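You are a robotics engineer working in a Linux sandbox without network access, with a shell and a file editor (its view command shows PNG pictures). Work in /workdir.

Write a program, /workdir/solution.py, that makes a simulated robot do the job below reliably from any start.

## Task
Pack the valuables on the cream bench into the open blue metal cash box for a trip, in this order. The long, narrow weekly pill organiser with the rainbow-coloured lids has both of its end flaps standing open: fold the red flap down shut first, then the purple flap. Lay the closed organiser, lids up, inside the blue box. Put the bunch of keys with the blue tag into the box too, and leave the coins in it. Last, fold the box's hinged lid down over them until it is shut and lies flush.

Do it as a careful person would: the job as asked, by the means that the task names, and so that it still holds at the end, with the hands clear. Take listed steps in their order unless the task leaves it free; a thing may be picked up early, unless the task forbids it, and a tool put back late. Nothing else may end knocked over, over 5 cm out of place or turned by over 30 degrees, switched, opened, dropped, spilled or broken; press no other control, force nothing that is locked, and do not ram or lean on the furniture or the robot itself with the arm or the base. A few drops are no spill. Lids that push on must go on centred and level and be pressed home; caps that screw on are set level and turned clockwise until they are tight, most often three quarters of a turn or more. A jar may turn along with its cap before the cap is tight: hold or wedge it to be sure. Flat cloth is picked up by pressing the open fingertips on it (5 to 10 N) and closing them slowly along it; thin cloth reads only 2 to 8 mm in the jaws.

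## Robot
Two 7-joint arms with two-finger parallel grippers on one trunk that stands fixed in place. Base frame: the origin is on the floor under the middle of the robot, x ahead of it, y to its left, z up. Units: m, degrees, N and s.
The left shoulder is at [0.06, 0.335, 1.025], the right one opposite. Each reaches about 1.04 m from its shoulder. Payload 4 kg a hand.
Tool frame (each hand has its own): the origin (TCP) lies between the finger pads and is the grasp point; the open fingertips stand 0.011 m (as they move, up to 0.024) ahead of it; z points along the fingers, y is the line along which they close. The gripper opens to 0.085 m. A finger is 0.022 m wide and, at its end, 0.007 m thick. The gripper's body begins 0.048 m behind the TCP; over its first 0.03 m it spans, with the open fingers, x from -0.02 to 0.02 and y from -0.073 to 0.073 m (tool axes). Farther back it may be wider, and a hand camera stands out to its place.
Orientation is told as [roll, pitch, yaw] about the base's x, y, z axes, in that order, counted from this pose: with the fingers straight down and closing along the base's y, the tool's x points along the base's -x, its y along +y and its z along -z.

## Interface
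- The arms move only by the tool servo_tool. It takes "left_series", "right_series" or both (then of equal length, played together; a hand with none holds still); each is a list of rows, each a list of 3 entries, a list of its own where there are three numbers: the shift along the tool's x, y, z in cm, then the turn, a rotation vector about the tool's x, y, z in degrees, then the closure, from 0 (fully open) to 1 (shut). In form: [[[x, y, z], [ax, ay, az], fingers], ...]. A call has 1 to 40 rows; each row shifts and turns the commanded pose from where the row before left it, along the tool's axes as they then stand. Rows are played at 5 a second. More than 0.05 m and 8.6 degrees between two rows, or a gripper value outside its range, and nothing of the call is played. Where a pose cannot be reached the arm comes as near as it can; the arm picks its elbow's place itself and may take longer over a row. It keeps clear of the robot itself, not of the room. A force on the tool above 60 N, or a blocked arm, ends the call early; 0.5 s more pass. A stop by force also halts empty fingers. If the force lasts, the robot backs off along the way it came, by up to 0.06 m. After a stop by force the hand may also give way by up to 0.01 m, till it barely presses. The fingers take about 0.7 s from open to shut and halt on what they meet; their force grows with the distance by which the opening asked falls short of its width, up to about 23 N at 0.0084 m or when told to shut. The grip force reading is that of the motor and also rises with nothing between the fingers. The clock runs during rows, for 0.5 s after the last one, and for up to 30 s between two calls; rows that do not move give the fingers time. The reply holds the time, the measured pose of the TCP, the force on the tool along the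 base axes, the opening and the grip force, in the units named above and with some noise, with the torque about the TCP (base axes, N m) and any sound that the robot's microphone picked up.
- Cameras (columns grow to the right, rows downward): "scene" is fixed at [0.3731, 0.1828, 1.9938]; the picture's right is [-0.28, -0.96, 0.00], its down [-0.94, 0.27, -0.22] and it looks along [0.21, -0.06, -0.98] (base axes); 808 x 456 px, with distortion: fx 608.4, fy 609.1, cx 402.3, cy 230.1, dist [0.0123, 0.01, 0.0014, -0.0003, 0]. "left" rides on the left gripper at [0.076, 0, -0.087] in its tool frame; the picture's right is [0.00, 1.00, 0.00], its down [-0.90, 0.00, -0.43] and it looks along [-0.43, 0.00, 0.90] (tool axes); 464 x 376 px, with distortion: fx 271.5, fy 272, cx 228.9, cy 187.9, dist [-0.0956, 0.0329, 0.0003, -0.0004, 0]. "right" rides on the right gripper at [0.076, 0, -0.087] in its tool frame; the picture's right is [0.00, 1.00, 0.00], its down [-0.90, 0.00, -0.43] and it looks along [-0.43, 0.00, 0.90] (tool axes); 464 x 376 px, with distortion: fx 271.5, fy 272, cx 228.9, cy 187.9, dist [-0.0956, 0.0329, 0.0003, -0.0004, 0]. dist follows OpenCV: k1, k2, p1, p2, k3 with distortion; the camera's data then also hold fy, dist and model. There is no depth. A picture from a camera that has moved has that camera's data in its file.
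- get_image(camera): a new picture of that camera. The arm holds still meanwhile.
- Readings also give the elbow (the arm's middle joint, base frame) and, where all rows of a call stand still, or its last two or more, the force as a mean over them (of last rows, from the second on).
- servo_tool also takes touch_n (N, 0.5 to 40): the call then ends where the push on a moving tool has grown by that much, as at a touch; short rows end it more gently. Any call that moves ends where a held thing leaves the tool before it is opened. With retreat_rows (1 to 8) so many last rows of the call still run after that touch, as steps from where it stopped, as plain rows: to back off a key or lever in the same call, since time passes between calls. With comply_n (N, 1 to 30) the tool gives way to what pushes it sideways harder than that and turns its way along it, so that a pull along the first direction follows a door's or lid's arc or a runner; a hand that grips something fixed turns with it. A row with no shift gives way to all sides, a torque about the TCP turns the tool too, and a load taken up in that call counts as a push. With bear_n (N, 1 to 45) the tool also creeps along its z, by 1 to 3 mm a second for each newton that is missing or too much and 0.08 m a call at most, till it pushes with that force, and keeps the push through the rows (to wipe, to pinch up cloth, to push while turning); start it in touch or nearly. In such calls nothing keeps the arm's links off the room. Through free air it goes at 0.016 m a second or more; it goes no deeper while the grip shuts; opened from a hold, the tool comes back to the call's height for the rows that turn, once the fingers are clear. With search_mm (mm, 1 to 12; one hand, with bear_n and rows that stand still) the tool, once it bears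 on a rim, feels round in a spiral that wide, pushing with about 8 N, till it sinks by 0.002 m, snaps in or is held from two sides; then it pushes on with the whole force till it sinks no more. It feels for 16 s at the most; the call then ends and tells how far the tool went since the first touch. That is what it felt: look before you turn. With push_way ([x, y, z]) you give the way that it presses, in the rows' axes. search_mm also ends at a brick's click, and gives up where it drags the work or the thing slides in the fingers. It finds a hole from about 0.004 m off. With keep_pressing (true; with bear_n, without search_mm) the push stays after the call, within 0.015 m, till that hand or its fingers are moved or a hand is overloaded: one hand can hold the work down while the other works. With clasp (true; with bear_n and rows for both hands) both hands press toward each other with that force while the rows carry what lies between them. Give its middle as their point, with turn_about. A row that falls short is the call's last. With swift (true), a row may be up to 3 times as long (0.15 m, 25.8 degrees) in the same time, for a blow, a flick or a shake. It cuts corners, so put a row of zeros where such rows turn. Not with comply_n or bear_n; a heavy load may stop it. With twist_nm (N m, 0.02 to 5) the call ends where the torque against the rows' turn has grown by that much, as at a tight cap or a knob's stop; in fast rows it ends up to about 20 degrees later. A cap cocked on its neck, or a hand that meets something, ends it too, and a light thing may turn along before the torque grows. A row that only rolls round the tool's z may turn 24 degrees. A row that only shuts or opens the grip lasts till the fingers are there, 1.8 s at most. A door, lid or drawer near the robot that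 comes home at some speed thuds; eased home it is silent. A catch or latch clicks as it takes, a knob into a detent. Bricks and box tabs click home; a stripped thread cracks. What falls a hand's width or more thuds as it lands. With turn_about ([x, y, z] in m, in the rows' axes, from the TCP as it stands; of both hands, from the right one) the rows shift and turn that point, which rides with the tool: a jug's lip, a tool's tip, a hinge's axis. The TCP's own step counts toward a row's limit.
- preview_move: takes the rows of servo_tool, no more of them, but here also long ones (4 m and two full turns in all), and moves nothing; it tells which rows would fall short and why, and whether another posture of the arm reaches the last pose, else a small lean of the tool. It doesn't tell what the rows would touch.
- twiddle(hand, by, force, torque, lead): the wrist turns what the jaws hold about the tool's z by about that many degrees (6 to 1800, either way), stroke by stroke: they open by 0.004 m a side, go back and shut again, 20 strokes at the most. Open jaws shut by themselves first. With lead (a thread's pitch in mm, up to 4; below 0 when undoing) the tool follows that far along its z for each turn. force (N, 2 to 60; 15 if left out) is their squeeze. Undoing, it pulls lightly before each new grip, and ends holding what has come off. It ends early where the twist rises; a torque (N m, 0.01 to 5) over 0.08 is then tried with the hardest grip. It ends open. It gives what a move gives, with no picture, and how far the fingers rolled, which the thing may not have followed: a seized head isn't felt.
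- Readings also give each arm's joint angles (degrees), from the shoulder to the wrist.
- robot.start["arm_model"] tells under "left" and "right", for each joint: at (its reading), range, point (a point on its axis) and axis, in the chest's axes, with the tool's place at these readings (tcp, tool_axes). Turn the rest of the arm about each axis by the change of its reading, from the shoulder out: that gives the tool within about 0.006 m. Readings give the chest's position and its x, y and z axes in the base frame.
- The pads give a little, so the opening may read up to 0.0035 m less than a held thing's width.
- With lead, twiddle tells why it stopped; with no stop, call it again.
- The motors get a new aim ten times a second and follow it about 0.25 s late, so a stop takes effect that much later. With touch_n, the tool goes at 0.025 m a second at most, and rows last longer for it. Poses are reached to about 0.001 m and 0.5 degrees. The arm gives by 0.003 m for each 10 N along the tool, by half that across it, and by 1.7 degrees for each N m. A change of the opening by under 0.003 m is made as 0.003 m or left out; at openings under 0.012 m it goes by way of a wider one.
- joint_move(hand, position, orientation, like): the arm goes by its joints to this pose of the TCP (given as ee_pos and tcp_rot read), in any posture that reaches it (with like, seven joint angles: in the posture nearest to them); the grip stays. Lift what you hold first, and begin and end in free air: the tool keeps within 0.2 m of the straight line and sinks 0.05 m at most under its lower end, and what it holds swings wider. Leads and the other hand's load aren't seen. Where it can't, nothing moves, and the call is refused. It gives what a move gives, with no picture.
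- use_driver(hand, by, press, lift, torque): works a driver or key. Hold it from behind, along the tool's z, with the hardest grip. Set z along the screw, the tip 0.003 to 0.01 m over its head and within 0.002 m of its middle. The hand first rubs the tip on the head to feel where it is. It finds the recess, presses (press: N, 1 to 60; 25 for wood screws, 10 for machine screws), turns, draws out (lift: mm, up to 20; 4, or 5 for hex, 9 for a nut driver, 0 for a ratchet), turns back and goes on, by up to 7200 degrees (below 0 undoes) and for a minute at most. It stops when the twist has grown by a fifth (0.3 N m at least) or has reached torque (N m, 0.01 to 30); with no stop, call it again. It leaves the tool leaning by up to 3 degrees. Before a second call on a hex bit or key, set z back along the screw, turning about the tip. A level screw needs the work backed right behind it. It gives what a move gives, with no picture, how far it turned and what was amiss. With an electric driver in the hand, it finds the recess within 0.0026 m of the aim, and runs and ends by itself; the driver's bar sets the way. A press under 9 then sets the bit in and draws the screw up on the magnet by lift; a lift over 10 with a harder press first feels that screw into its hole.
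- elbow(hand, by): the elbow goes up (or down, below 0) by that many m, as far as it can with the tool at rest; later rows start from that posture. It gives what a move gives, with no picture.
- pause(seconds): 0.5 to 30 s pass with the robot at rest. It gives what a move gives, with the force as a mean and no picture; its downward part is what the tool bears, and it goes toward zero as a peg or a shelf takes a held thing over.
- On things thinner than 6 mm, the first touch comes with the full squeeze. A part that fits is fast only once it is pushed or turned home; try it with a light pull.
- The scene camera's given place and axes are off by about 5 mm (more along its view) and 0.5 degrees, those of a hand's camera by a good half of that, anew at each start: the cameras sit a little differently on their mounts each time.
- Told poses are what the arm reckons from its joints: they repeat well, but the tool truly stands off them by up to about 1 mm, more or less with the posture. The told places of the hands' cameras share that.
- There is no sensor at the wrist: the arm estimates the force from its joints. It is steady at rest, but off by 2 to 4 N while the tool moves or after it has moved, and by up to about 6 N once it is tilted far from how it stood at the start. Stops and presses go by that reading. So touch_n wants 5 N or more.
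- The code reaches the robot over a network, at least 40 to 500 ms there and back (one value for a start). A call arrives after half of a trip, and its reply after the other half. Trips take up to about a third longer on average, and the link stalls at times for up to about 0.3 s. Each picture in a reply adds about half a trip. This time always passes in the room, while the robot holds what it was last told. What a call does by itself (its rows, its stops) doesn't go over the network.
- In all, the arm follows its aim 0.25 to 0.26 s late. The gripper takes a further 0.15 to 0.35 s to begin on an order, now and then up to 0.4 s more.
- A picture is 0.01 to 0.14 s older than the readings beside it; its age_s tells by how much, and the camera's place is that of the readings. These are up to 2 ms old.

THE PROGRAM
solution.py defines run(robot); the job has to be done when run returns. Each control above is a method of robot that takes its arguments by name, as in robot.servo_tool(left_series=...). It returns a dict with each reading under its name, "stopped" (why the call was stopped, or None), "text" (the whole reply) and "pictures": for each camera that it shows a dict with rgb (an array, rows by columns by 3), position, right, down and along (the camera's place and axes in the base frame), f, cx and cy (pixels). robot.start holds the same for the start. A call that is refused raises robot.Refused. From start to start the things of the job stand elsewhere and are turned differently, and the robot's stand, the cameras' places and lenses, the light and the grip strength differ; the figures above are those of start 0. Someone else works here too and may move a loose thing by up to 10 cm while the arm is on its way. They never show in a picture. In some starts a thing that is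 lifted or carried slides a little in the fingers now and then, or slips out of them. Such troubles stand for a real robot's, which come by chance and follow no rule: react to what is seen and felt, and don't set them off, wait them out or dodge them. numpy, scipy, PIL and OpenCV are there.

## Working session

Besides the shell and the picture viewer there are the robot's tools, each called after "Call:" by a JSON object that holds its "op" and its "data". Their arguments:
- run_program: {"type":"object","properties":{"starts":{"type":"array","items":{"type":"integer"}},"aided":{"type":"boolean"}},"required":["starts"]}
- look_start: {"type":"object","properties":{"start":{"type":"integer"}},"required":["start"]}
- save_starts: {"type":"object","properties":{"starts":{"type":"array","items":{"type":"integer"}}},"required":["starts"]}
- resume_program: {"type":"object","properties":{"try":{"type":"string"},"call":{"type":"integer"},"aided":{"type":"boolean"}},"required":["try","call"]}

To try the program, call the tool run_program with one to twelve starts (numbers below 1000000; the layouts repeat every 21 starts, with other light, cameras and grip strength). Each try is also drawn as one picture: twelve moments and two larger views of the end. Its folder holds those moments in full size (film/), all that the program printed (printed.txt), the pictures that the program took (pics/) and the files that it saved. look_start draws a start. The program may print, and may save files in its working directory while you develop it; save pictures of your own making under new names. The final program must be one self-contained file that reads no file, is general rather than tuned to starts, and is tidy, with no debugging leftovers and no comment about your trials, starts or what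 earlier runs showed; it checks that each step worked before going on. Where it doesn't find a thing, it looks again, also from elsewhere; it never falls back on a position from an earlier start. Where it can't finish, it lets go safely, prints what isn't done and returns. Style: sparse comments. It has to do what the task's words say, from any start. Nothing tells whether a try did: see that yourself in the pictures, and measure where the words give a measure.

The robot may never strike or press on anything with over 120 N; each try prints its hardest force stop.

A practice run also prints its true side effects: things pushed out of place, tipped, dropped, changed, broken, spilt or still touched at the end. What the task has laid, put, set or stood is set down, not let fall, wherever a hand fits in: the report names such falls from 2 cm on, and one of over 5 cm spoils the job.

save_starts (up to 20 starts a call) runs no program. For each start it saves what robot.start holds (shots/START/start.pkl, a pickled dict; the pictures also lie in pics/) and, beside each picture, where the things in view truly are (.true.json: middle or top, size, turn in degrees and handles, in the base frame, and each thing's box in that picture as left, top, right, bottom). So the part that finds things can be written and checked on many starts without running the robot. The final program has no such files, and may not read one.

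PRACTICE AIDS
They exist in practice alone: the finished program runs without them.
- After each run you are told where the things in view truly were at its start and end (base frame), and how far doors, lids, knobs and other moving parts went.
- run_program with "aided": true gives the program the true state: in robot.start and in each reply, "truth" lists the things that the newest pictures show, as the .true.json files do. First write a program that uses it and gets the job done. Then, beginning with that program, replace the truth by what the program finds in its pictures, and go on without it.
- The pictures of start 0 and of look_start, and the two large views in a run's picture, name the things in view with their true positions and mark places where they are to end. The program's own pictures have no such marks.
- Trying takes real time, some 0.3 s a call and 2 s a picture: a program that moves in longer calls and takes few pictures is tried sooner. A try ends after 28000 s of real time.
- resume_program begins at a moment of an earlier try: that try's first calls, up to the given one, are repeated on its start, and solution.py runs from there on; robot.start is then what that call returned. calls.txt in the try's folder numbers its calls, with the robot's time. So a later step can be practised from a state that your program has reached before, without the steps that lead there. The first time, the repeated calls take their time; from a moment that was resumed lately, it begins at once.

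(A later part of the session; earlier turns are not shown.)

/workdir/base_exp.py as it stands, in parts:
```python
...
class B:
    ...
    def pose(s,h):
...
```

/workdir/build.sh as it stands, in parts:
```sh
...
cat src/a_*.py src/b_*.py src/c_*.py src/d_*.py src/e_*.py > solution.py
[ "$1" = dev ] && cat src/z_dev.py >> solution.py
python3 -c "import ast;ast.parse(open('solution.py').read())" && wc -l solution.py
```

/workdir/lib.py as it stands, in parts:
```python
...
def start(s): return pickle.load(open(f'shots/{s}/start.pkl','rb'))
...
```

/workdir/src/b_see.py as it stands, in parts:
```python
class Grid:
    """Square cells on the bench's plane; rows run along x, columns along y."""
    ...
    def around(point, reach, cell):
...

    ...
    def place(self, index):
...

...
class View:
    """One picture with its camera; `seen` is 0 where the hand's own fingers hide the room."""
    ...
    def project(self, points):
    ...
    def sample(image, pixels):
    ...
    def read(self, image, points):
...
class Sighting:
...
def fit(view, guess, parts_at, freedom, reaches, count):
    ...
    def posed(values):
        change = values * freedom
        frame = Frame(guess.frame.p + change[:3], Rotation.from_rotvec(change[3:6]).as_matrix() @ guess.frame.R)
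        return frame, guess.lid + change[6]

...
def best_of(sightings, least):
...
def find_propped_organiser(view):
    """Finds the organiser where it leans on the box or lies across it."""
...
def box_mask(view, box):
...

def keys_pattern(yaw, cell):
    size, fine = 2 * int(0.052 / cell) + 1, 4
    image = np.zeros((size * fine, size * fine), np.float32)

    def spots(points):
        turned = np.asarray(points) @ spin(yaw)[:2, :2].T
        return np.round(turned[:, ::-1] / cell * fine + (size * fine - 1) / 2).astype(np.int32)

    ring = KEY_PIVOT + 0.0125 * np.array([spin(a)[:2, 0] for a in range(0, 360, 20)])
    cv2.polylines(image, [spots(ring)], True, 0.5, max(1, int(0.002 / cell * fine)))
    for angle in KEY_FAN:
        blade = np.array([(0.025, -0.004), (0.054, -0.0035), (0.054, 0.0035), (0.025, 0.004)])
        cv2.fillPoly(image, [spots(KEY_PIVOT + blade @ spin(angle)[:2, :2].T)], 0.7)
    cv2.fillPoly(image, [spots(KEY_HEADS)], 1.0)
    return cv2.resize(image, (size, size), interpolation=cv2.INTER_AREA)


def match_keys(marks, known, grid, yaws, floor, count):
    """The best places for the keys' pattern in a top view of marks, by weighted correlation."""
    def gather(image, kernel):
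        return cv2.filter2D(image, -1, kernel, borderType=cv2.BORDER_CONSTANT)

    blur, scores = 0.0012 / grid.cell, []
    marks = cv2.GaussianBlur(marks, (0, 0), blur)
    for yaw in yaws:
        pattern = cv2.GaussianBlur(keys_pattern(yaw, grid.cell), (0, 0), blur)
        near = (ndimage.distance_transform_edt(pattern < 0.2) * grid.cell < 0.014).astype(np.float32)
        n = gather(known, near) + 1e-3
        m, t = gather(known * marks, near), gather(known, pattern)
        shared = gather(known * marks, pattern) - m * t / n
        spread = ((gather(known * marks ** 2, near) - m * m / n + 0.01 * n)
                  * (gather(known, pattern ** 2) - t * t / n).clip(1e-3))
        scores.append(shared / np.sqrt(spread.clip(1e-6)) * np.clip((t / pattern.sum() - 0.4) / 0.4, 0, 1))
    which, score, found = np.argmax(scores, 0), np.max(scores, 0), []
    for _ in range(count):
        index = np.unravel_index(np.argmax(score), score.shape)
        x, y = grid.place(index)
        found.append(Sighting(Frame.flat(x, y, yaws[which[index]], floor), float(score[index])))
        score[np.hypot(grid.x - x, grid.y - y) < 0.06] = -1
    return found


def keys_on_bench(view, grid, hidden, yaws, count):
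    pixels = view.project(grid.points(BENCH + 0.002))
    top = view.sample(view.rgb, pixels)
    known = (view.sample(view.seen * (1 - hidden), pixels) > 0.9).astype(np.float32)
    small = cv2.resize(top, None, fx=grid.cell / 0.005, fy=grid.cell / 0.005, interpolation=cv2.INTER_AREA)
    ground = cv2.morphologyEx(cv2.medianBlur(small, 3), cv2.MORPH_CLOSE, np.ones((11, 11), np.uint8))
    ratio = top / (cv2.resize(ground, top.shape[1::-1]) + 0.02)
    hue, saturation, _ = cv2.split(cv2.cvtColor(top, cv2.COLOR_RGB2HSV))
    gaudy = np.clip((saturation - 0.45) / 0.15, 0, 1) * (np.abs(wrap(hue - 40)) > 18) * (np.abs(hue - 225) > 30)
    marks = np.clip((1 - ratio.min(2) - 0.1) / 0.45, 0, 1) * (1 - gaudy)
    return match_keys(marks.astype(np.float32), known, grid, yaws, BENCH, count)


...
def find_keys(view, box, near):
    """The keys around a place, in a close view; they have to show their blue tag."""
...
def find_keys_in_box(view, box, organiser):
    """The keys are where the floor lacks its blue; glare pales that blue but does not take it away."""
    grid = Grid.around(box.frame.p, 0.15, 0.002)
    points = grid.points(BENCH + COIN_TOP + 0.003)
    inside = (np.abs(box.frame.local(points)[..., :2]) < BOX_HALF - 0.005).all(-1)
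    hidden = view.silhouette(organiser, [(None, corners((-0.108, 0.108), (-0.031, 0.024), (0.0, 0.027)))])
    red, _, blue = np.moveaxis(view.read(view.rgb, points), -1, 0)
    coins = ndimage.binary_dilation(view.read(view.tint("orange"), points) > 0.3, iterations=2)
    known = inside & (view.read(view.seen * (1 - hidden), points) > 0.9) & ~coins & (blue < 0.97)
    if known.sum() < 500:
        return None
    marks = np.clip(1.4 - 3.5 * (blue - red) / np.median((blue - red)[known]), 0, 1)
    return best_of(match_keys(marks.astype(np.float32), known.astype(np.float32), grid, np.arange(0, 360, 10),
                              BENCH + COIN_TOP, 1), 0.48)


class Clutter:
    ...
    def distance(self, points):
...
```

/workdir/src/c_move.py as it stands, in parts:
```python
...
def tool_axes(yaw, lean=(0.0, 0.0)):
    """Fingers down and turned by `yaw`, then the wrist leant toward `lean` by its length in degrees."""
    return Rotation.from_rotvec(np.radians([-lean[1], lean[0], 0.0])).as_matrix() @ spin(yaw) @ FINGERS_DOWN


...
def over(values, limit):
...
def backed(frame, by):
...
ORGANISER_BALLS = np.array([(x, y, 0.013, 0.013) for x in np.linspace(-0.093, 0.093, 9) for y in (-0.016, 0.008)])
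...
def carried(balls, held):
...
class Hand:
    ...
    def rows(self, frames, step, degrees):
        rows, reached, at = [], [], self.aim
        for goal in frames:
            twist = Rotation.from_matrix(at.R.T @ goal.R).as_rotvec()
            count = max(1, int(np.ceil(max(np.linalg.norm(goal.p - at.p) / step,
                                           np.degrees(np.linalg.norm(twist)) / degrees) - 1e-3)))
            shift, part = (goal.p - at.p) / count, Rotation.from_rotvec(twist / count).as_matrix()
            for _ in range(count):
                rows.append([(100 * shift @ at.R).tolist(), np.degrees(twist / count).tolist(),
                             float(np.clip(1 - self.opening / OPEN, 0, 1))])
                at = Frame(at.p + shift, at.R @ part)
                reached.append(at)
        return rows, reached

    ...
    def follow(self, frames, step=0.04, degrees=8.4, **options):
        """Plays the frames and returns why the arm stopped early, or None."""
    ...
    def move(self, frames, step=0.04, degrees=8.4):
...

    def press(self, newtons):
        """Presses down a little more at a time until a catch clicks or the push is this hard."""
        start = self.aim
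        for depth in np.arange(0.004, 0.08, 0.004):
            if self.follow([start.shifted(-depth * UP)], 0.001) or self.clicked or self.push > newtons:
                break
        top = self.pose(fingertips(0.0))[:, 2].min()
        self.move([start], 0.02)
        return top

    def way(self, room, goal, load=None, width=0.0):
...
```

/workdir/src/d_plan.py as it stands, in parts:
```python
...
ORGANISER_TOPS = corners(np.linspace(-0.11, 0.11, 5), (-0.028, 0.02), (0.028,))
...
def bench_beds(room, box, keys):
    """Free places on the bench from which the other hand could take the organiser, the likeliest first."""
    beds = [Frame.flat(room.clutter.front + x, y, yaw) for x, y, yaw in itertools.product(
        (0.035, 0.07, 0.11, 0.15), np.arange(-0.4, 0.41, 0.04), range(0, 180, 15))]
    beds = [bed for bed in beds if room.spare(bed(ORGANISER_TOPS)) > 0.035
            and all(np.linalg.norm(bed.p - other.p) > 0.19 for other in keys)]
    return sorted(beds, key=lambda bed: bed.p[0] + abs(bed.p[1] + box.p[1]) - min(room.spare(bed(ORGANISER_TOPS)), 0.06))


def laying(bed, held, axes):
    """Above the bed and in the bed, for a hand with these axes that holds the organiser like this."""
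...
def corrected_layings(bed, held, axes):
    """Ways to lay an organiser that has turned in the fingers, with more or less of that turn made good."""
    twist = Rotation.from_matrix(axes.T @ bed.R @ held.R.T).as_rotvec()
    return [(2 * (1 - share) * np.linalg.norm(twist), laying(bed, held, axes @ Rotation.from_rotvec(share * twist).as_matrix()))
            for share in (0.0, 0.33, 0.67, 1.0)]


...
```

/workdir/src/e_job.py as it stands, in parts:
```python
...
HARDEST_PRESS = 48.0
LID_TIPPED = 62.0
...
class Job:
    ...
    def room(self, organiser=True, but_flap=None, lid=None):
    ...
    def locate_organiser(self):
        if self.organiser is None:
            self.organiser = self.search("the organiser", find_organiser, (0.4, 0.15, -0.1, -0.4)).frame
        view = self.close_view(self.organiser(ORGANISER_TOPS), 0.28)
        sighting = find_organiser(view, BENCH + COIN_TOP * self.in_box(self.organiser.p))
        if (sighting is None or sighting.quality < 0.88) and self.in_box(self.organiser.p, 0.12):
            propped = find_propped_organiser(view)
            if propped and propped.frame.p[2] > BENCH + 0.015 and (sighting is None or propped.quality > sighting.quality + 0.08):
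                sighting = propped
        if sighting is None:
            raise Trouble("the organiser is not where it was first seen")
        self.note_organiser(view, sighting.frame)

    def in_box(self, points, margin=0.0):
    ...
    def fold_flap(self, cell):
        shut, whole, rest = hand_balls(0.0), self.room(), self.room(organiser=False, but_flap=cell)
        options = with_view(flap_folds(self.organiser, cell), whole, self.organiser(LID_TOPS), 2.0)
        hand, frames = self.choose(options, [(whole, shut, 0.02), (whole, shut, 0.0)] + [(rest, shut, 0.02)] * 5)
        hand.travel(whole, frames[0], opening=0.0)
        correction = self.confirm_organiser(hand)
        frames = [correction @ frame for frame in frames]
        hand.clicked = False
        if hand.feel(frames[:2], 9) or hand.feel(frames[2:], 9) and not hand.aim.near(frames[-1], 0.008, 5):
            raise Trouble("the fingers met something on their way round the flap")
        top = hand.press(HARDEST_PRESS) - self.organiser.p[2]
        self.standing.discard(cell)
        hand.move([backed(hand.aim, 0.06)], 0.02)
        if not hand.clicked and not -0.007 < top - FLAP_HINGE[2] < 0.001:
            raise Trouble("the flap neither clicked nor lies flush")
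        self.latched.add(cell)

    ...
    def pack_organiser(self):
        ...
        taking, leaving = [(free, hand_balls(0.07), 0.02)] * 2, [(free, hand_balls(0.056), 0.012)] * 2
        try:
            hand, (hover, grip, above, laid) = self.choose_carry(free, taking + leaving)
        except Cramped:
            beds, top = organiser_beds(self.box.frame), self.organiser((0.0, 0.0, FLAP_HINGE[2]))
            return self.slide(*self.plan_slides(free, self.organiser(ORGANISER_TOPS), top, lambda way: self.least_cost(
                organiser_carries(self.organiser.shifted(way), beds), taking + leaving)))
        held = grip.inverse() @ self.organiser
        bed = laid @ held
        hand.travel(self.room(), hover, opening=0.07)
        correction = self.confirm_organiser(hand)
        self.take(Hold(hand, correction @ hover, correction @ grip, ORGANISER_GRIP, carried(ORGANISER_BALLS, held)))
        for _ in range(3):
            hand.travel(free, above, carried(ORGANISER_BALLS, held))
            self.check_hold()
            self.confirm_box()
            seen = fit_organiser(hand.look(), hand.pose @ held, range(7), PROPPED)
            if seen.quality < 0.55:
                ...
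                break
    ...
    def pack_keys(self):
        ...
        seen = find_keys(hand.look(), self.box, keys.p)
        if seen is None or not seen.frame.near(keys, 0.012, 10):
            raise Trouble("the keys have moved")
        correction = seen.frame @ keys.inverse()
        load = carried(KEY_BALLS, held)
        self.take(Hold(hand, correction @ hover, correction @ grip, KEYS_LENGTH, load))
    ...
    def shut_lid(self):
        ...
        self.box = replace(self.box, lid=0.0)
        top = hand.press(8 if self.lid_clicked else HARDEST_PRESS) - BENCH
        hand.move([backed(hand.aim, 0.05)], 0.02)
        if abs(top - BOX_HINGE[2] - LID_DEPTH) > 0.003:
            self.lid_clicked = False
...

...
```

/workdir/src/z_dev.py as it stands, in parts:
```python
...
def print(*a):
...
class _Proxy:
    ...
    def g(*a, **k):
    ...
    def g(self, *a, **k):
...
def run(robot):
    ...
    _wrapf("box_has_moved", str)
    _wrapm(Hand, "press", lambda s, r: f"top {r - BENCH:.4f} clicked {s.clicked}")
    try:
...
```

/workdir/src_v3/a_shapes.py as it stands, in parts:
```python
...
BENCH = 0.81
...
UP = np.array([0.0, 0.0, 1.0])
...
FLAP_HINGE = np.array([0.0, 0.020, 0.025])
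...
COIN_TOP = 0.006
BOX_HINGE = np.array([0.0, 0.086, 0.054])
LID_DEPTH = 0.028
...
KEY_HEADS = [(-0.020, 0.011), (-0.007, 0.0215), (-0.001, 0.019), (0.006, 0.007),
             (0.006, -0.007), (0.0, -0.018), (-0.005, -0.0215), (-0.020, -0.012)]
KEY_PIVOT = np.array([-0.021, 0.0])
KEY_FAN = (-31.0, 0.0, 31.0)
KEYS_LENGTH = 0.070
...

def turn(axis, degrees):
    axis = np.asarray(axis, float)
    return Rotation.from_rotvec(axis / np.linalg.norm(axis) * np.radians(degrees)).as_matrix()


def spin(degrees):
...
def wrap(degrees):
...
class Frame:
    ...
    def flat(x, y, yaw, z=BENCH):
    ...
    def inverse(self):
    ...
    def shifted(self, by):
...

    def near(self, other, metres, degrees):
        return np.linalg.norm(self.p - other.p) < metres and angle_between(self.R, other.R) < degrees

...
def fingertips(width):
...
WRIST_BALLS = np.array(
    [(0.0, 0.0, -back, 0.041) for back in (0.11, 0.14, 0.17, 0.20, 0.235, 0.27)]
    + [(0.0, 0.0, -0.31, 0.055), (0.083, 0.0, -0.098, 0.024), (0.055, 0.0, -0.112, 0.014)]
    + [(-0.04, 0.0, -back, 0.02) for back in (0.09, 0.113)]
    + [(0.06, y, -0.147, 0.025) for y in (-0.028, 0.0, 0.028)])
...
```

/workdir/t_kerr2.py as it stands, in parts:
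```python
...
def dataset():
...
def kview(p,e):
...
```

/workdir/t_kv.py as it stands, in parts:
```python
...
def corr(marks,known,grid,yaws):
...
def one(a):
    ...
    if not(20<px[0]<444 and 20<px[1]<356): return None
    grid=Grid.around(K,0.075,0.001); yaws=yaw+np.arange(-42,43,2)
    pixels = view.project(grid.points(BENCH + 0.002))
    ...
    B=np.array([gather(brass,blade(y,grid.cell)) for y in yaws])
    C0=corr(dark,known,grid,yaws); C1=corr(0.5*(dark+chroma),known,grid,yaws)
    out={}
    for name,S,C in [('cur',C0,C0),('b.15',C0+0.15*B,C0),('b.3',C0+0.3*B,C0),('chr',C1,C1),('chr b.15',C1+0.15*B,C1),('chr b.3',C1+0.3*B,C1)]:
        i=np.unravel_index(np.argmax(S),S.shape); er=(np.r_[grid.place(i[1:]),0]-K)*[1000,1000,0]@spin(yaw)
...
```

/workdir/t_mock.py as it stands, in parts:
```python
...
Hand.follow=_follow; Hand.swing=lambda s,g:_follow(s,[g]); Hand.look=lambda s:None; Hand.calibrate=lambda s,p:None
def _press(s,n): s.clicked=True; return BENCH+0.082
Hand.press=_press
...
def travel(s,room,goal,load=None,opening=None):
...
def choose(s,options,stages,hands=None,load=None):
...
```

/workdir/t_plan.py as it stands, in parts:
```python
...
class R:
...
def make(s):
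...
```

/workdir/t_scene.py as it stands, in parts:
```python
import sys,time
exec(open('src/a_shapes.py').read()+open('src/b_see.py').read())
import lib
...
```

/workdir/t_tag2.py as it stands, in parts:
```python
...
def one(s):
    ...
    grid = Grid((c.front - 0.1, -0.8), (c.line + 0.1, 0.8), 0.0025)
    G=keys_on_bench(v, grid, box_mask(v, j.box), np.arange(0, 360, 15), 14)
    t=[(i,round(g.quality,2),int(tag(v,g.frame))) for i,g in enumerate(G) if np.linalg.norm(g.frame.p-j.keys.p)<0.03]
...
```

```bash
cd /workdir && python3 - <<'E'
s=open('t_kv.py').read()
s=s.replace("yaws=yaw+np.arange(-42,43,2)","yaws=yaw+np.r_[np.arange(-38,-21,4),np.arange(-12,13,2),np.arange(22,39,4)]")
s=s.replace("grid=Grid.around(K,0.075,0.001)","grid=Grid.around(K,0.065,0.001)")
s=s.replace("C0=corr(dark,known,grid,yaws); C1=corr(0.5*(dark+chroma),known,grid,yaws)","C0=corr(0.8*dark+0.2*chroma,known,grid,yaws); C1=corr(0.67*dark+0.33*chroma,known,grid,yaws)")
s=s.replace("[('cur',C0,C0),('b.15',C0+0.15*B,C0),('b.3',C0+0.3*B,C0),('chr',C1,C1),('chr b.15',C1+0.15*B,C1),('chr b.3',C1+0.3*B,C1)]","[('cur',C0,C0),('.2 b.15',C0+0.15*B,C0),('.2 b.25',C0+0.25*B,C0),('.33 b.15',C1+0.15*B,C1),('.33 b.25',C1+0.25*B,C1)]")
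open('t_kv2.py','w').write(s)
E
time python3 t_kv2.py
```

```text
100 w0 [0.08 0.16 0.3 ]
      cur near 47 bad 0 along -0.2 1.5 across 0.4 1.2 max 3.3 yaw 1.5 2.8 q [0.69 0.76] margin [0.03 0.07 0.12] brass [0.3  0.43 0.59]
      cur far  53 bad 0 along 0.6 1.0 across 0.2 1.1 max 2.7 yaw 1.4 1.7 q [0.65 0.8 ] margin [0.   0.11 0.14] brass [0.38 0.65 0.79]
  .2 b.15 near 47 bad 0 along 0.2 1.5 across 0.0 1.0 max 2.2 yaw 1.6 2.4 q [0.69 0.76] margin [0.06 0.09 0.17] brass [0.32 0.5  0.66]
  .2 b.15 far  53 bad 0 along 0.8 1.1 across 0.3 1.1 max 2.2 yaw 1.1 1.9 q [0.65 0.8 ] margin [0.02 0.14 0.21] brass [0.42 0.67 0.82]
  .2 b.25 near 47 bad 0 along 0.4 1.4 across 0.0 1.0 max 2.1 yaw 1.5 2.4 q [0.68 0.76] margin [0.06 0.11 0.19] brass [0.32 0.51 0.66]
  .2 b.25 far  53 bad 0 along 0.9 1.0 across 0.3 1.1 max 2.2 yaw 1.0 2.0 q [0.65 0.8 ] margin [0.04 0.16 0.23] brass [0.44 0.67 0.82]
 .33 b.15 near 47 bad 0 along 0.3 1.3 across -0.2 1.0 max 2.1 yaw 1.9 2.9 q [0.69 0.76] margin [0.08 0.09 0.18] brass [0.32 0.51 0.66]
 .33 b.15 far  53 bad 0 along 0.9 1.0 across -0.0 1.1 max 2.2 yaw 1.8 2.2 q [0.64 0.8 ] margin [0.06 0.13 0.21] brass [0.42 0.66 0.82]
 .33 b.25 near 47 bad 0 along 0.5 1.3 across -0.3 0.9 max 2.1 yaw 1.9 2.5 q [0.69 0.76] margin [0.09 0.11 0.2 ] brass [0.32 0.52 0.66]
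 .33 b.25 far  53 bad 0 along 0.9 1.0 across 0.0 1.1 max 2.2 yaw 1.6 2.2 q [0.64 0.79] margin [0.07 0.16 0.23] brass [0.44 0.67 0.83]
real	3m25.282s
user	6m23.005s
sys	0m1.368s
```

```bash
cd /workdir && python3 - <<'E'
def sub(fn,a,b):
    s=open(fn).read(); assert s.count(a)==1,(fn,a,s.count(a)); open(fn,'w').write(s.replace(a,b))
sub('src/b_see.py','''def keys_pattern(yaw, cell):
    size, fine = 2 * int(0.052 / cell) + 1, 4
    image = np.zeros((size * fine, size * fine), np.float32)
''','''def keys_pattern(yaw, cell):
    """A top view of the keys, and one of the brass blade in their middle alone."""
    size, fine = 2 * int(0.052 / cell) + 1, 4
    image, brass = np.zeros((2, size * fine, size * fine), np.float32)
''')
sub('src/b_see.py','''    for angle in KEY_FAN:
        blade = np.array([(0.025, -0.004), (0.054, -0.0035), (0.054, 0.0035), (0.025, 0.004)])
        cv2.fillPoly(image, [spots(KEY_PIVOT + blade @ spin(angle)[:2, :2].T)], 0.7)
    cv2.fillPoly(image, [spots(KEY_HEADS)], 1.0)
    return cv2.resize(image, (size, size), interpolation=cv2.INTER_AREA)


def match_keys(marks, known, grid, yaws, floor, count):
    """The best places for the keys' pattern in a top view of marks, by weighted correlation."""
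    def gather(image, kernel):
        return cv2.filter2D(image, -1, kernel, borderType=cv2.BORDER_CONSTANT)

    blur, scores = 0.0012 / grid.cell, []
    marks = cv2.GaussianBlur(marks, (0, 0), blur)
    for yaw in yaws:
        pattern = cv2.GaussianBlur(keys_pattern(yaw, grid.cell), (0, 0), blur)
''','''    for angle in KEY_FAN:
        cv2.fillPoly(image, [spots(KEY_PIVOT + KEY_BLADE @ spin(angle)[:2, :2].T)], 0.7)
    cv2.fillPoly(image, [spots(KEY_HEADS)], 1.0)
    cv2.fillPoly(brass, [spots(KEY_PIVOT + KEY_BLADE)], 1.0)
    return [cv2.resize(drawn, (size, size), interpolation=cv2.INTER_AREA) for drawn in (image, brass)]


def match_keys(marks, known, grid, yaws, floor, count, brass=0.0):
    """The best places for the keys in a top view of marks, by weighted correlation; brass settles their turn."""
    def gather(image, kernel):
        return cv2.filter2D(image.astype(np.float32), -1, kernel, borderType=cv2.BORDER_CONSTANT)

    blur, scores, bonuses = 0.0012 / grid.cell, [], []
    marks = cv2.GaussianBlur(marks, (0, 0), blur)
    for yaw in yaws:
        pattern, blade = keys_pattern(yaw, grid.cell)
        pattern = cv2.GaussianBlur(pattern, (0, 0), blur)
''')
sub('src/b_see.py','''    which, score, found = np.argmax(scores, 0), np.max(scores, 0), []
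    for _ in range(count):
        index = np.unravel_index(np.argmax(score), score.shape)
        x, y = grid.place(index)
        found.append(Sighting(Frame.flat(x, y, yaws[which[index]], floor), float(score[index])))
        score[np.hypot(grid.x - x, grid.y - y) < 0.06] = -1
    return found
''','''        bonuses.append(0.25 * gather(known * brass, blade / blade.sum()))
    totals, found = np.add(scores, bonuses), []
    for _ in range(count):
        which, *index = np.unravel_index(np.argmax(totals), totals.shape)
        x, y = grid.place(index)
        found.append(Sighting(Frame.flat(x, y, yaws[which], floor), float(scores[which][tuple(index)])))
        totals[:, np.hypot(grid.x - x, grid.y - y) < 0.06] = -1
    return found
''')
sub('src/b_see.py','''    known = (view.sample(view.seen * (1 - hidden), pixels) > 0.9).astype(np.float32)
''','''    known = view.sample(view.seen * (1 - hidden), pixels) > 0.9
''')
sub('src/b_see.py','''    marks = np.clip((1 - ratio.min(2) - 0.1) / 0.45, 0, 1) * (1 - gaudy)
    return match_keys(marks.astype(np.float32), known, grid, yaws, BENCH, count)
''','''    warmth = cv2.GaussianBlur(np.log((ratio[..., 0] + 0.03) / (ratio[..., 2] + 0.03)), (0, 0), 0.0008 / grid.cell)
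    dark, tinted = np.clip((0.9 - ratio.min(2)) / 0.45, 0, 1), np.clip((np.abs(warmth) - 0.06) / 0.2, 0, 1)
    marks, brass = (0.75 * dark + 0.25 * tinted) * (1 - gaudy), np.clip((warmth - 0.12) / 0.25, 0, 1) * (1 - gaudy)
    return match_keys(marks, known, grid, yaws, BENCH, count, brass)
''')
sub('src/b_see.py','''    return best_of(match_keys(marks.astype(np.float32), known.astype(np.float32), grid, np.arange(0, 360, 10),
                              BENCH + COIN_TOP, 1), 0.48)''','''    return best_of(match_keys(marks, known, grid, np.arange(0, 360, 10), BENCH + COIN_TOP, 1), 0.48)''')
sub('src/a_shapes.py','KEY_FAN = ','KEY_BLADE = np.array([(0.025, -0.004), (0.054, -0.0035), (0.054, 0.0035), (0.025, 0.004)])\nKEY_FAN = ')
sub('src/e_job.py','''        correction = seen.frame @ keys.inverse()
''','''        correction = keys.halfway(seen.frame) @ keys.inverse()
''')
sub('src/e_job.py','seen.frame.near(keys, 0.012, 10)','seen.frame.near(keys, 0.009, 10)')
sub('src/a_shapes.py','''    def near(self''','''    def halfway(self, other):
        twist = Rotation.from_matrix(self.R.T @ other.R).as_rotvec()
        return Frame((self.p + other.p) / 2, self.R @ Rotation.from_rotvec(twist / 2).as_matrix())

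    def near(self''')
E
./build.sh dev; cat > t_kfind.py <<'E'
import os; os.environ['OMP_NUM_THREADS']='1'; os.environ['OPENBLAS_NUM_THREADS']='1'
exec(open('t_kerr2.py').read().split("if __name__=='__main__':\n  D")[0])
from multiprocessing import Pool
cv2.setNumThreads(1)
D=dataset()
def one(a):
    p,e,K,yaw,tilt,Bx,byaw=a
    view,tool=kview(p,e); box=Sighting(Frame.flat(*Bx[:2],byaw),1,105.)
    px=view.project(K)
    if np.linalg.norm(view.eye-K)>0.33 or not(20<px[0]<444 and 20<px[1]<356): return None
    s=find_keys(view,box,K+np.random.default_rng(len(p)).normal(0,0.005,3)*[1,1,0])
    if s is None: return p,None
    er=(s.frame.p-K)*[1000,1000,0]@spin(yaw)
    return p,(er[0],er[1],wrap(s.frame.yaw-yaw),s.quality,np.linalg.norm(view.eye-K)<0.2)
with Pool(2) as P: R_=[r for r in P.map(one,D) if r]
print([p for p,r in R_ if r is None],[(p,np.round(r,1)) for p,r in R_ if r and (abs(r[2])>7 or np.hypot(*r[:2])>5)])
A=np.array([r for p,r in R_ if r])
for near in (1,0):
    b=A[A[:,4]==near]; print(near,len(b),'mean',b[:,:3].mean(0).round(1),'sd',b[:,:3].std(0).round(1),'q',np.percentile(b[:,3],[0,5,50]).round(2))
E
time python3 t_kfind.py
cat > t_ksearch.py <<'E'
import os; os.environ['OMP_NUM_THREADS']='1'; os.environ['OPENBLAS_NUM_THREADS']='1'
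exec(open('t_plan.py').read())
from multiprocessing import Pool
cv2.setNumThreads(1)
def one(s):
    j=make(s); v=View(lib.start(s)['pictures']['scene']); c=j.clutter
    grid = Grid((c.front - 0.1, -0.8), (c.line + 0.05, 0.8), 0.0025)
    G=keys_on_bench(v, grid, box_mask(v, j.box), np.arange(0, 360, 15), 6)
    return s,' '.join(('*' if np.linalg.norm(g.frame.p-j.keys.p)<0.03 else '' if c.distance(g.frame.p)>0.01 else 'c')+'%.2f'%g.quality for g in G)
with Pool(2) as P:
    for r in P.imap(one,range(41)): print(*r,end=' | ' if r[0]%3<2 else '\n')
E
time python3 t_ksearch.py
```

```text
1603 solution.py
[] []
1 47 mean [0.6 0.1 1.2] sd [1.5 1.  2.7] q [0.66 0.69 0.76]
0 53 mean [1.2 0.2 1.4] sd [1.  1.  2.1] q [0.66 0.74 0.8 ]
0 c0.70 *0.78 c0.68 c0.59 c0.55 c0.65 | 1 c0.77 *0.81 c0.68 c0.57 c0.68 c0.59 | 2 c0.82 *0.79 c0.59 c0.64 c0.55 0.51
3 *0.79 c0.56 c0.57 0.49 0.47 c0.60 | 4 *0.85 c0.71 c0.77 c0.59 c0.59 c0.53 | 5 *0.80 c0.73 c0.58 c0.56 c0.51 c0.53
6 *0.84 c0.59 c0.59 c0.59 c0.46 c0.61 | 7 c0.83 *0.86 c0.73 c0.60 c0.55 c0.56 | 8 c0.81 c0.68 *0.80 c0.61 c0.57 c0.69
9 *0.81 c0.61 c0.58 0.52 c0.55 c0.51 | 10 *0.81 c0.63 c0.74 c0.71 c0.57 c0.51 | 11 *0.89 c0.66 c0.56 c0.55 c0.53 c0.55
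12 *0.83 c0.48 0.40 c0.65 c0.46 c0.53 | 13 *0.84 c0.59 c0.57 c0.51 c0.58 0.50 | 14 *0.77 c0.77 c0.57 c0.53 c0.56 c0.57
15 *0.83 c0.69 c0.67 c0.60 c0.59 c0.62 | 16 c0.81 *0.81 c0.66 c0.66 c0.58 c0.69 | 17 *0.81 c0.70 c0.70 c0.64 c0.57 c0.69
18 c0.71 *0.73 c0.71 c0.66 c0.55 c0.55 | 19 *0.84 c0.63 c0.59 0.50 c0.64 0.48 | 20 c0.67 *0.82 c0.63 c0.72 c0.59 c0.73
21 *0.80 c0.72 c0.68 c0.58 c0.56 c0.67 | 22 c0.76 *0.78 c0.56 c0.58 c0.52 c0.51 | 23 c0.71 *0.78 c0.58 c0.60 c0.63 c0.63
24 c0.60 c0.59 c0.57 *0.78 c0.59 c0.69 | 25 c0.79 c0.82 *0.84 c0.62 c0.70 c0.54 | 26 c0.65 c0.78 *0.77 c0.60 c0.58 c0.56
27 c0.59 c0.59 *0.78 0.53 c0.56 0.59 | 28 c0.70 *0.80 c0.70 c0.56 c0.56 c0.55 | 29 c0.73 *0.85 c0.82 c0.59 c0.53 c0.55
30 *0.80 c0.57 c0.56 0.51 c0.50 c0.52 | 31 *0.82 c0.73 c0.71 c0.59 c0.65 c0.52 | 32 *0.83 c0.60 c0.59 c0.51 0.50 c0.48
33 *0.83 c0.59 c0.60 0.42 0.64 c0.59 | 34 *0.83 c0.70 0.42 c0.50 c0.53 c0.52 | 35 *0.81 c0.65 c0.57 c0.54 0.49 c0.61
36 *0.85 c0.70 c0.66 c0.59 c0.67 c0.51 | 37 *0.83 c0.71 c0.53 0.76 c0.48 0.49 | 38 c0.77 c0.70 *0.79 c0.69 c0.68 c0.55
39 c0.72 *0.75 c0.59 c0.60 c0.67 c0.54 | 40 *0.78 c0.66 0.46 c0.68 c0.47 c0.64 | 
real	3m26.946s
user	6m26.532s
sys	0m2.269s

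real	2m41.905s
user	5m9.209s
sys	0m8.563s
```

```bash
cd /workdir && python3 - <<'E'
def sub(fn,a,b):
    s=open(fn).read(); assert s.count(a)==1,(fn,a,s.count(a)); open(fn,'w').write(s.replace(a,b))
sub('src/b_see.py','np.arange(0, 360, 15), 6)','np.arange(0, 360, 15), 14)')
sub('src/c_move.py','''    def press(self, newtons):
        """Presses down a little more at a time until a catch clicks or the push is this hard."""
        start = self.aim
        for depth in np.arange(0.004, 0.08, 0.004):
            if self.follow([start.shifted(-depth * UP)], 0.001) or self.clicked or self.push > newtons:
                break
        top = self.pose(fingertips(0.0))[:, 2].min()
        self.move([start], 0.02)
        return top
''','''    def press(self, newtons, home):
        """Presses down bit by bit until a catch clicks or the push is this hard; returns the tips' height over `home`."""
        start = self.aim
        for depth in np.arange(0.004, 0.08, 0.004):
            stopped = self.follow([start.shifted(-depth * UP)], 0.001)
            height = self.pose(fingertips(0.0))[:, 2].min() - home
            if stopped or self.clicked or self.push > newtons or height < -0.01:
                break
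        self.move([start], 0.02)
        return height
''')
sub('src/e_job.py','''        top = hand.press(HARDEST_PRESS) - self.organiser.p[2]
''','''        height = hand.press(HARDEST_PRESS, self.organiser(FLAP_HINGE)[2])
''')
sub('src/e_job.py','not -0.007 < top - FLAP_HINGE[2] < 0.001','not -0.007 < height < 0.001')
sub('src/e_job.py','''        top = hand.press(8 if self.lid_clicked else HARDEST_PRESS) - BENCH
''','''        height = hand.press(8 if self.lid_clicked else HARDEST_PRESS, BENCH + BOX_HINGE[2] + LID_DEPTH)
''')
sub('src/e_job.py','abs(top - BOX_HINGE[2] - LID_DEPTH) > 0.003','abs(height) > 0.003')
sub('src/z_dev.py','f"top {r - BENCH:.4f}','f"height {r:.4f}')
sub('t_mock.py','def _press(s,n): s.clicked=True; return BENCH+0.082','def _press(s,n,h): s.clicked=True; return 0.0')
E
./build.sh; awk 'length>120{print FILENAME":"FNR": "length": "$0}' src/[a-e]*.py; grep -h "press: top" runs/02[4-7]*/log.txt | awk '{print $3,$5}' | sort -n | awk '{a[NR]=$0} END{print a[1],a[2],a[3],"..."; for(i=1;i<=NR;i++) if(a[i]+0>0.03){print a[i-2],a[i-1],a[i],a[i+1];break}; print a[NR-1],a[NR]}'
```

```text
1473 solution.py
src/b_see.py:246: 121:     tilted = [guess @ Frame(np.zeros(3), turn((0, 1, 0), pitch)) for guess in guesses if guess for pitch in (-18, 0, 18)]
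src/c_move.py:158: 121:         return View({**picture, "position": picture["position"] + self.pose.R @ self.mount_error}, self.pose, self.width)
src/c_move.py:233: 121:                 best = min(best, (effort + over(costs.max(), ends) + 0.5 * costs.mean(), frames), key=lambda way: way[0])
src/c_move.py:292: 122:         """Presses down bit by bit until a catch clicks or the push is this hard; returns the tips' height over `home`."""
src/d_plan.py:73: 121:     return sorted(beds, key=lambda bed: bed.p[0] + abs(bed.p[1] + box.p[1]) - min(room.spare(bed(ORGANISER_TOPS)), 0.06))
src/d_plan.py:86: 123:     return [(penalty, [backed(grip, 0.08), grip] + laying(bed, grip.inverse() @ organiser, bed.R @ organiser.R.T @ grip.R))
src/d_plan.py:93: 128:     return [(2 * (1 - share) * np.linalg.norm(twist), laying(bed, held, axes @ Rotation.from_rotvec(share * twist).as_matrix()))
src/e_job.py:128: 130:             if propped and propped.frame.p[2] > BENCH + 0.015 and (sighting is None or propped.quality > sighting.quality + 0.08):
src/e_job.py:262: 129:             _, (above, laid) = self.choose(corrected_layings(bed, held, laid.R), leaving, [hand], carried(ORGANISER_BALLS, held))
src/e_job.py:320: 129:             stages = [(self.room(), shut, 0.012)] * 2 + [(self.room(lid=angle), WRIST_BALLS, 0.02) for angle in (90, LID_TIPPED)]
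0.0208 True 0.0216 True 0.0217 True ...
0.0280 False 0.0282 False 0.0809 False 0.0812 False
0.0822 False 0.0823 False
```

```bash
cd /workdir && grep "press: top 0.0[23].* False" runs/02[0-7]*/log.txt | head; python3 - <<'E'
def sub(fn,a,b):
    s=open(fn).read(); assert s.count(a)==1,(fn,a,s.count(a)); open(fn,'w').write(s.replace(a,b))
sub('src/b_see.py','''    tilted = [guess @ Frame(np.zeros(3), turn((0, 1, 0), pitch)) for guess in guesses if guess for pitch in (-18, 0, 18)]
''','''    tilted = [Frame(guess.p, guess.R @ turn((0, 1, 0), pitch)) for guess in guesses if guess for pitch in (-18, 0, 18)]
''')
sub('src/c_move.py','''        return View({**picture, "position": picture["position"] + self.pose.R @ self.mount_error}, self.pose, self.width)
''','''        eye = picture["position"] + self.pose.R @ self.mount_error
        return View({**picture, "position": eye}, self.pose, self.width)
''')
sub('src/c_move.py','''                best = min(best, (effort + over(costs.max(), ends) + 0.5 * costs.mean(), frames), key=lambda way: way[0])
''','''                effort += over(costs.max(), ends) + 0.5 * costs.mean()
                best = min(best, (effort, frames), key=lambda way: way[0])
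''')
sub('src/c_move.py','''"""Presses down bit by bit until a catch clicks or the push is this hard; returns the tips' height over `home`."""''',
'''"""Presses bit by bit until a catch clicks or the push is this hard; returns the tips' height over `home`."""''')
sub('src/d_plan.py','''    beds = [bed for bed in beds if room.spare(bed(ORGANISER_TOPS)) > 0.035
            and all(np.linalg.norm(bed.p - other.p) > 0.19 for other in keys)]
    return sorted(beds, key=lambda bed: bed.p[0] + abs(bed.p[1] + box.p[1]) - min(room.spare(bed(ORGANISER_TOPS)), 0.06))
''','''    rated = [(bed.p[0] + abs(bed.p[1] + box.p[1]) - min(spare, 0.06), bed)
             for bed, spare in ((bed, room.spare(bed(ORGANISER_TOPS))) for bed in beds)
             if spare > 0.035 and all(np.linalg.norm(bed.p - other.p) > 0.19 for other in keys)]
    return [bed for _, bed in sorted(rated, key=lambda entry: entry[0])]
''')
sub('src/d_plan.py','''    return [(penalty, [backed(grip, 0.08), grip] + laying(bed, grip.inverse() @ organiser, bed.R @ organiser.R.T @ grip.R))
            for penalty, grip in organiser_grips(organiser) for bed in beds]
''','''    holds = [(penalty, grip, grip.inverse() @ organiser) for penalty, grip in organiser_grips(organiser)]
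    return [(penalty, [backed(grip, 0.08), grip] + laying(bed, held, bed.R @ held.R.T))
            for penalty, grip, held in holds for bed in beds]
''')
sub('src/d_plan.py','''    return [(2 * (1 - share) * np.linalg.norm(twist), laying(bed, held, axes @ Rotation.from_rotvec(share * twist).as_matrix()))
''','''    return [(2 * (1 - share) * np.linalg.norm(twist), laying(bed, held, axes @ turned_by(share * twist)))
''')
sub('src/d_plan.py','twist = Rotation.from_matrix(axes.T @ bed.R @ held.R.T).as_rotvec()','twist = twist_between(axes, bed.R @ held.R.T)')
sub('src/a_shapes.py','''def turn(axis, degrees):
    axis = np.asarray(axis, float)
    return Rotation.from_rotvec(axis / np.linalg.norm(axis) * np.radians(degrees)).as_matrix()
''','''def turned_by(twist):
    return Rotation.from_rotvec(twist).as_matrix()


def twist_between(a, b):
    return Rotation.from_matrix(a.T @ b).as_rotvec()


def pitched(degrees):
    return turned_by([0.0, np.radians(degrees), 0.0])
''')
sub('src/a_shapes.py','''        twist = Rotation.from_matrix(self.R.T @ other.R).as_rotvec()
        return Frame((self.p + other.p) / 2, self.R @ Rotation.from_rotvec(twist / 2).as_matrix())
''','''        return Frame((self.p + other.p) / 2, self.R @ turned_by(twist_between(self.R, other.R) / 2))
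''')
sub('src/b_see.py','turn((0, 1, 0), pitch)','pitched(pitch)')
sub('src/d_plan.py','turn((0, 1, 0), pitch)','pitched(pitch)')
sub('src/b_see.py','Rotation.from_rotvec(change[3:6]).as_matrix()','turned_by(change[3:6])')
sub('src/c_move.py','Rotation.from_rotvec(np.radians([-lean[1], lean[0], 0.0])).as_matrix()','turned_by(np.radians([-lean[1], lean[0], 0.0]))')
sub('src/c_move.py','Rotation.from_matrix(at.R.T @ goal.R).as_rotvec()','twist_between(at.R, goal.R)')
sub('src/c_move.py','Rotation.from_rotvec(twist / count).as_matrix()','turned_by(twist / count)')
sub('src/e_job.py','''        if (sighting is None or sighting.quality < 0.88) and self.in_box(self.organiser.p, 0.12):
            propped = find_propped_organiser(view)
            if propped and propped.frame.p[2] > BENCH + 0.015 and (sighting is None or propped.quality > sighting.quality + 0.08):
''','''        quality = sighting.quality if sighting else 0.0
        if quality < 0.88 and self.in_box(self.organiser.p, 0.12):
            propped = find_propped_organiser(view)
            if propped and propped.frame.p[2] > BENCH + 0.015 and propped.quality > quality + 0.08:
''')
sub('src/e_job.py','''        bed = laid @ held
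''','''        bed, load = laid @ held, carried(ORGANISER_BALLS, held)
''')
sub('src/e_job.py','ORGANISER_GRIP, carried(ORGANISER_BALLS, held)))','ORGANISER_GRIP, load))')
sub('src/e_job.py','hand.travel(free, above, carried(ORGANISER_BALLS, held))','hand.travel(free, above, load)')
sub('src/e_job.py','''            _, (above, laid) = self.choose(corrected_layings(bed, held, laid.R), leaving, [hand], carried(ORGANISER_BALLS, held))
''','''            load = carried(ORGANISER_BALLS, held)
            _, (above, laid) = self.choose(corrected_layings(bed, held, laid.R), leaving, [hand], load)
''')
sub('src/e_job.py','''            stages = [(self.room(), shut, 0.012)] * 2 + [(self.room(lid=angle), WRIST_BALLS, 0.02) for angle in (90, LID_TIPPED)]
''','''            stages = [(self.room(), shut, 0.012)] * 2
            stages += [(self.room(lid=angle), WRIST_BALLS, 0.02) for angle in (90, LID_TIPPED)]
''')
E
grep -n "[^_a-z]turn(" src/*.py hook*.py; ./build.sh; awk 'length>120{print FILENAME":"FNR": "length": "$0}' src/[a-e]*.py; python3 -m pyflakes solution.py 2>&1 | head; ./build.sh dev; python3 t_mock.py "range(21)" 1.2 45 170
```

```text
runs/024_start15/log.txt:    press: top 0.0268 clicked False (0.1s)
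runs/024_start15/log.txt:    press: top 0.0268 clicked False (0.1s)
runs/024_start15/log.txt:    press: top 0.0274 clicked False (0.1s)
runs/024_start15/log.txt:    press: top 0.0273 clicked False (0.1s)
runs/024_start15/log.txt:    press: top 0.0277 clicked False (0.1s)
runs/024_start15/log.txt:    press: top 0.0282 clicked False (0.1s)
runs/024_start15/log.txt:    press: top 0.0276 clicked False (0.1s)
runs/024_start15/log.txt:    press: top 0.0280 clicked False (0.1s)
1486 solution.py
python3.13: No module named pyflakes
1617 solution.py
0 ok 1.4 B 0.66 -0.26  -91 O 0.71 0.43  -44 K 0.65 -0.51 -156 11s 
      46 | [0.0 g79 L15] Tl97 | [0.5 g85 L15] Tl64 | [1.4 g2 L40] Tl48 Cl21(h10 x0.64 n29) [0.0 g93 L30] Tl38 AT(0.65 -0.26 -91) | 
8 ok 1.5 B 0.63 -0.04  104 O 0.73 0.23  -88 K 0.71 -0.31   16 11s 
       | [1.2 g43 L30] Tl64 | [1.5 g30 L30] Tl61 | [1.1 g5 L0] Tl48 Cl10(h10 x0.64 n32) [0.0 g59 L15] Tl38 AT(0.64 -0.04 104) | Tl5
ok 21 of 21
```

```bash
cd /workdir && grep -n "press: top\|^While\|== fold\|flap_" runs/024_start15/log.txt | head -40; sed -n '/== fold_flap/,$p' runs/024_start15/log.txt | grep -B8 -m1 "clicked False" | cut -c1-150; cat hook_force.py
```

```text
24:    flap_angle: 110.0 (0.0s)
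25:    flap_angle: 110.0 (0.0s)
27:== fold_flap 0
40:    press: top 0.0243 clicked True (0.0s)
42:== fold_flap 6
54:    press: top 0.0241 clicked True (0.0s)
83:    flap_angle: 0 (0.0s)
84:    flap_angle: 0 (0.0s)
108:    flap_angle: 0 (0.0s)
109:    flap_angle: 0 (0.0s)
130:    flap_angle: 0 (0.0s)
131:    flap_angle: 0 (0.0s)
164:    flap_angle: 70 (0.0s)
165:    flap_angle: 0 (0.0s)
167:== fold_flap 0
186:    press: top 0.0268 clicked False (0.1s)
188:While shutting the red flap: the flap did not click shut.
205:    flap_angle: 70 (0.0s)
206:    flap_angle: 0 (0.0s)
208:== fold_flap 0
226:    press: top 0.0268 clicked False (0.1s)
228:While shutting the red flap: the flap did not click shut.
245:    flap_angle: 70 (0.0s)
246:    flap_angle: 0 (0.0s)
248:== fold_flap 0
266:    press: top 0.0274 clicked False (0.1s)
268:While shutting the red flap: the flap did not click shut.
286:    flap_angle: 70 (0.0s)
287:    flap_angle: 0 (0.0s)
289:== fold_flap 0
308:    press: top 0.0273 clicked False (0.1s)
310:While shutting the red flap: the flap did not click shut.
328:    flap_angle: 70 (0.0s)
329:    flap_angle: 0 (0.0s)
331:== fold_flap 0
350:    press: top 0.0277 clicked False (0.1s)
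352:While shutting the red flap: the flap did not click shut.
369:    flap_angle: 70 (0.0s)
370:    flap_angle: 0 (0.0s)
372:== fold_flap 0
  [108] t250 r n4 tn- [0.541, -0.02, 0.865] F [-1.4, -1.9, 18.3] w 0.0 j [38, 37, 12, 94, -19, 37, 0]  
  [109] t252 r n4 tn- [0.542, -0.019, 0.864] F [-1.9, -2.6, 24.0] w 0.0 j [38, 37, 12, 93, -19, 37, 0]  
  [110] t253 r n4 tn- [0.543, -0.018, 0.864] F [-2.7, -2.8, 27.9] w 0.0 j [38, 37, 12, 93, -19, 37, 0]  
  [111] t255 r n4 tn- [0.544, -0.018, 0.864] F [-3.2, -3.9, 33.4] w 0.0 j [38, 37, 12, 93, -19, 36, 0]  
  [112] t256 r n4 tn- [0.544, -0.017, 0.864] F [-5.3, -4.6, 40.8] w 0.0 j [38, 37, 12, 94, -20, 36, 0]  
  [113] t258 r n4 tn- [0.545, -0.017, 0.864] F [-5.2, -4.8, 46.0] w 0.0 j [38, 37, 12, 94, -20, 36, 0]  
  [114] t259 r n4 tn- [0.546, -0.016, 0.864] F [-6.1, -5.7, 51.6] w 0.0 j [38, 37, 11, 94, -20, 35, 1]  
  [115] t261 r n3 tn- [0.541, -0.019, 0.873] F [1.4, -0.4, -0.8] w 0.0 j [39, 36, 12, 93, -18, 39, -1]  
    press: top 0.0268 clicked False (0.1s)

_n = {"carry": 0, "keys": 0, "skip": False}
_cc, _oc, _kg = Job.choose_carry, organiser_carries, key_grips
def _choose_carry(self, room, stages):
    _n["carry"] += 1
    if _n["carry"] == 1:
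        raise Cramped("forced")
    _n["skip"] = _n["carry"] == 2
    return _cc(self, room, stages)
Job.choose_carry = _choose_carry
def organiser_carries(o, beds):
    if _n["skip"]:
        _n["skip"] = False
        return []
    return _oc(o, beds)
def key_grips(keys):
    _n["keys"] += 1
    return [] if _n["keys"] == 1 else _kg(keys)
```

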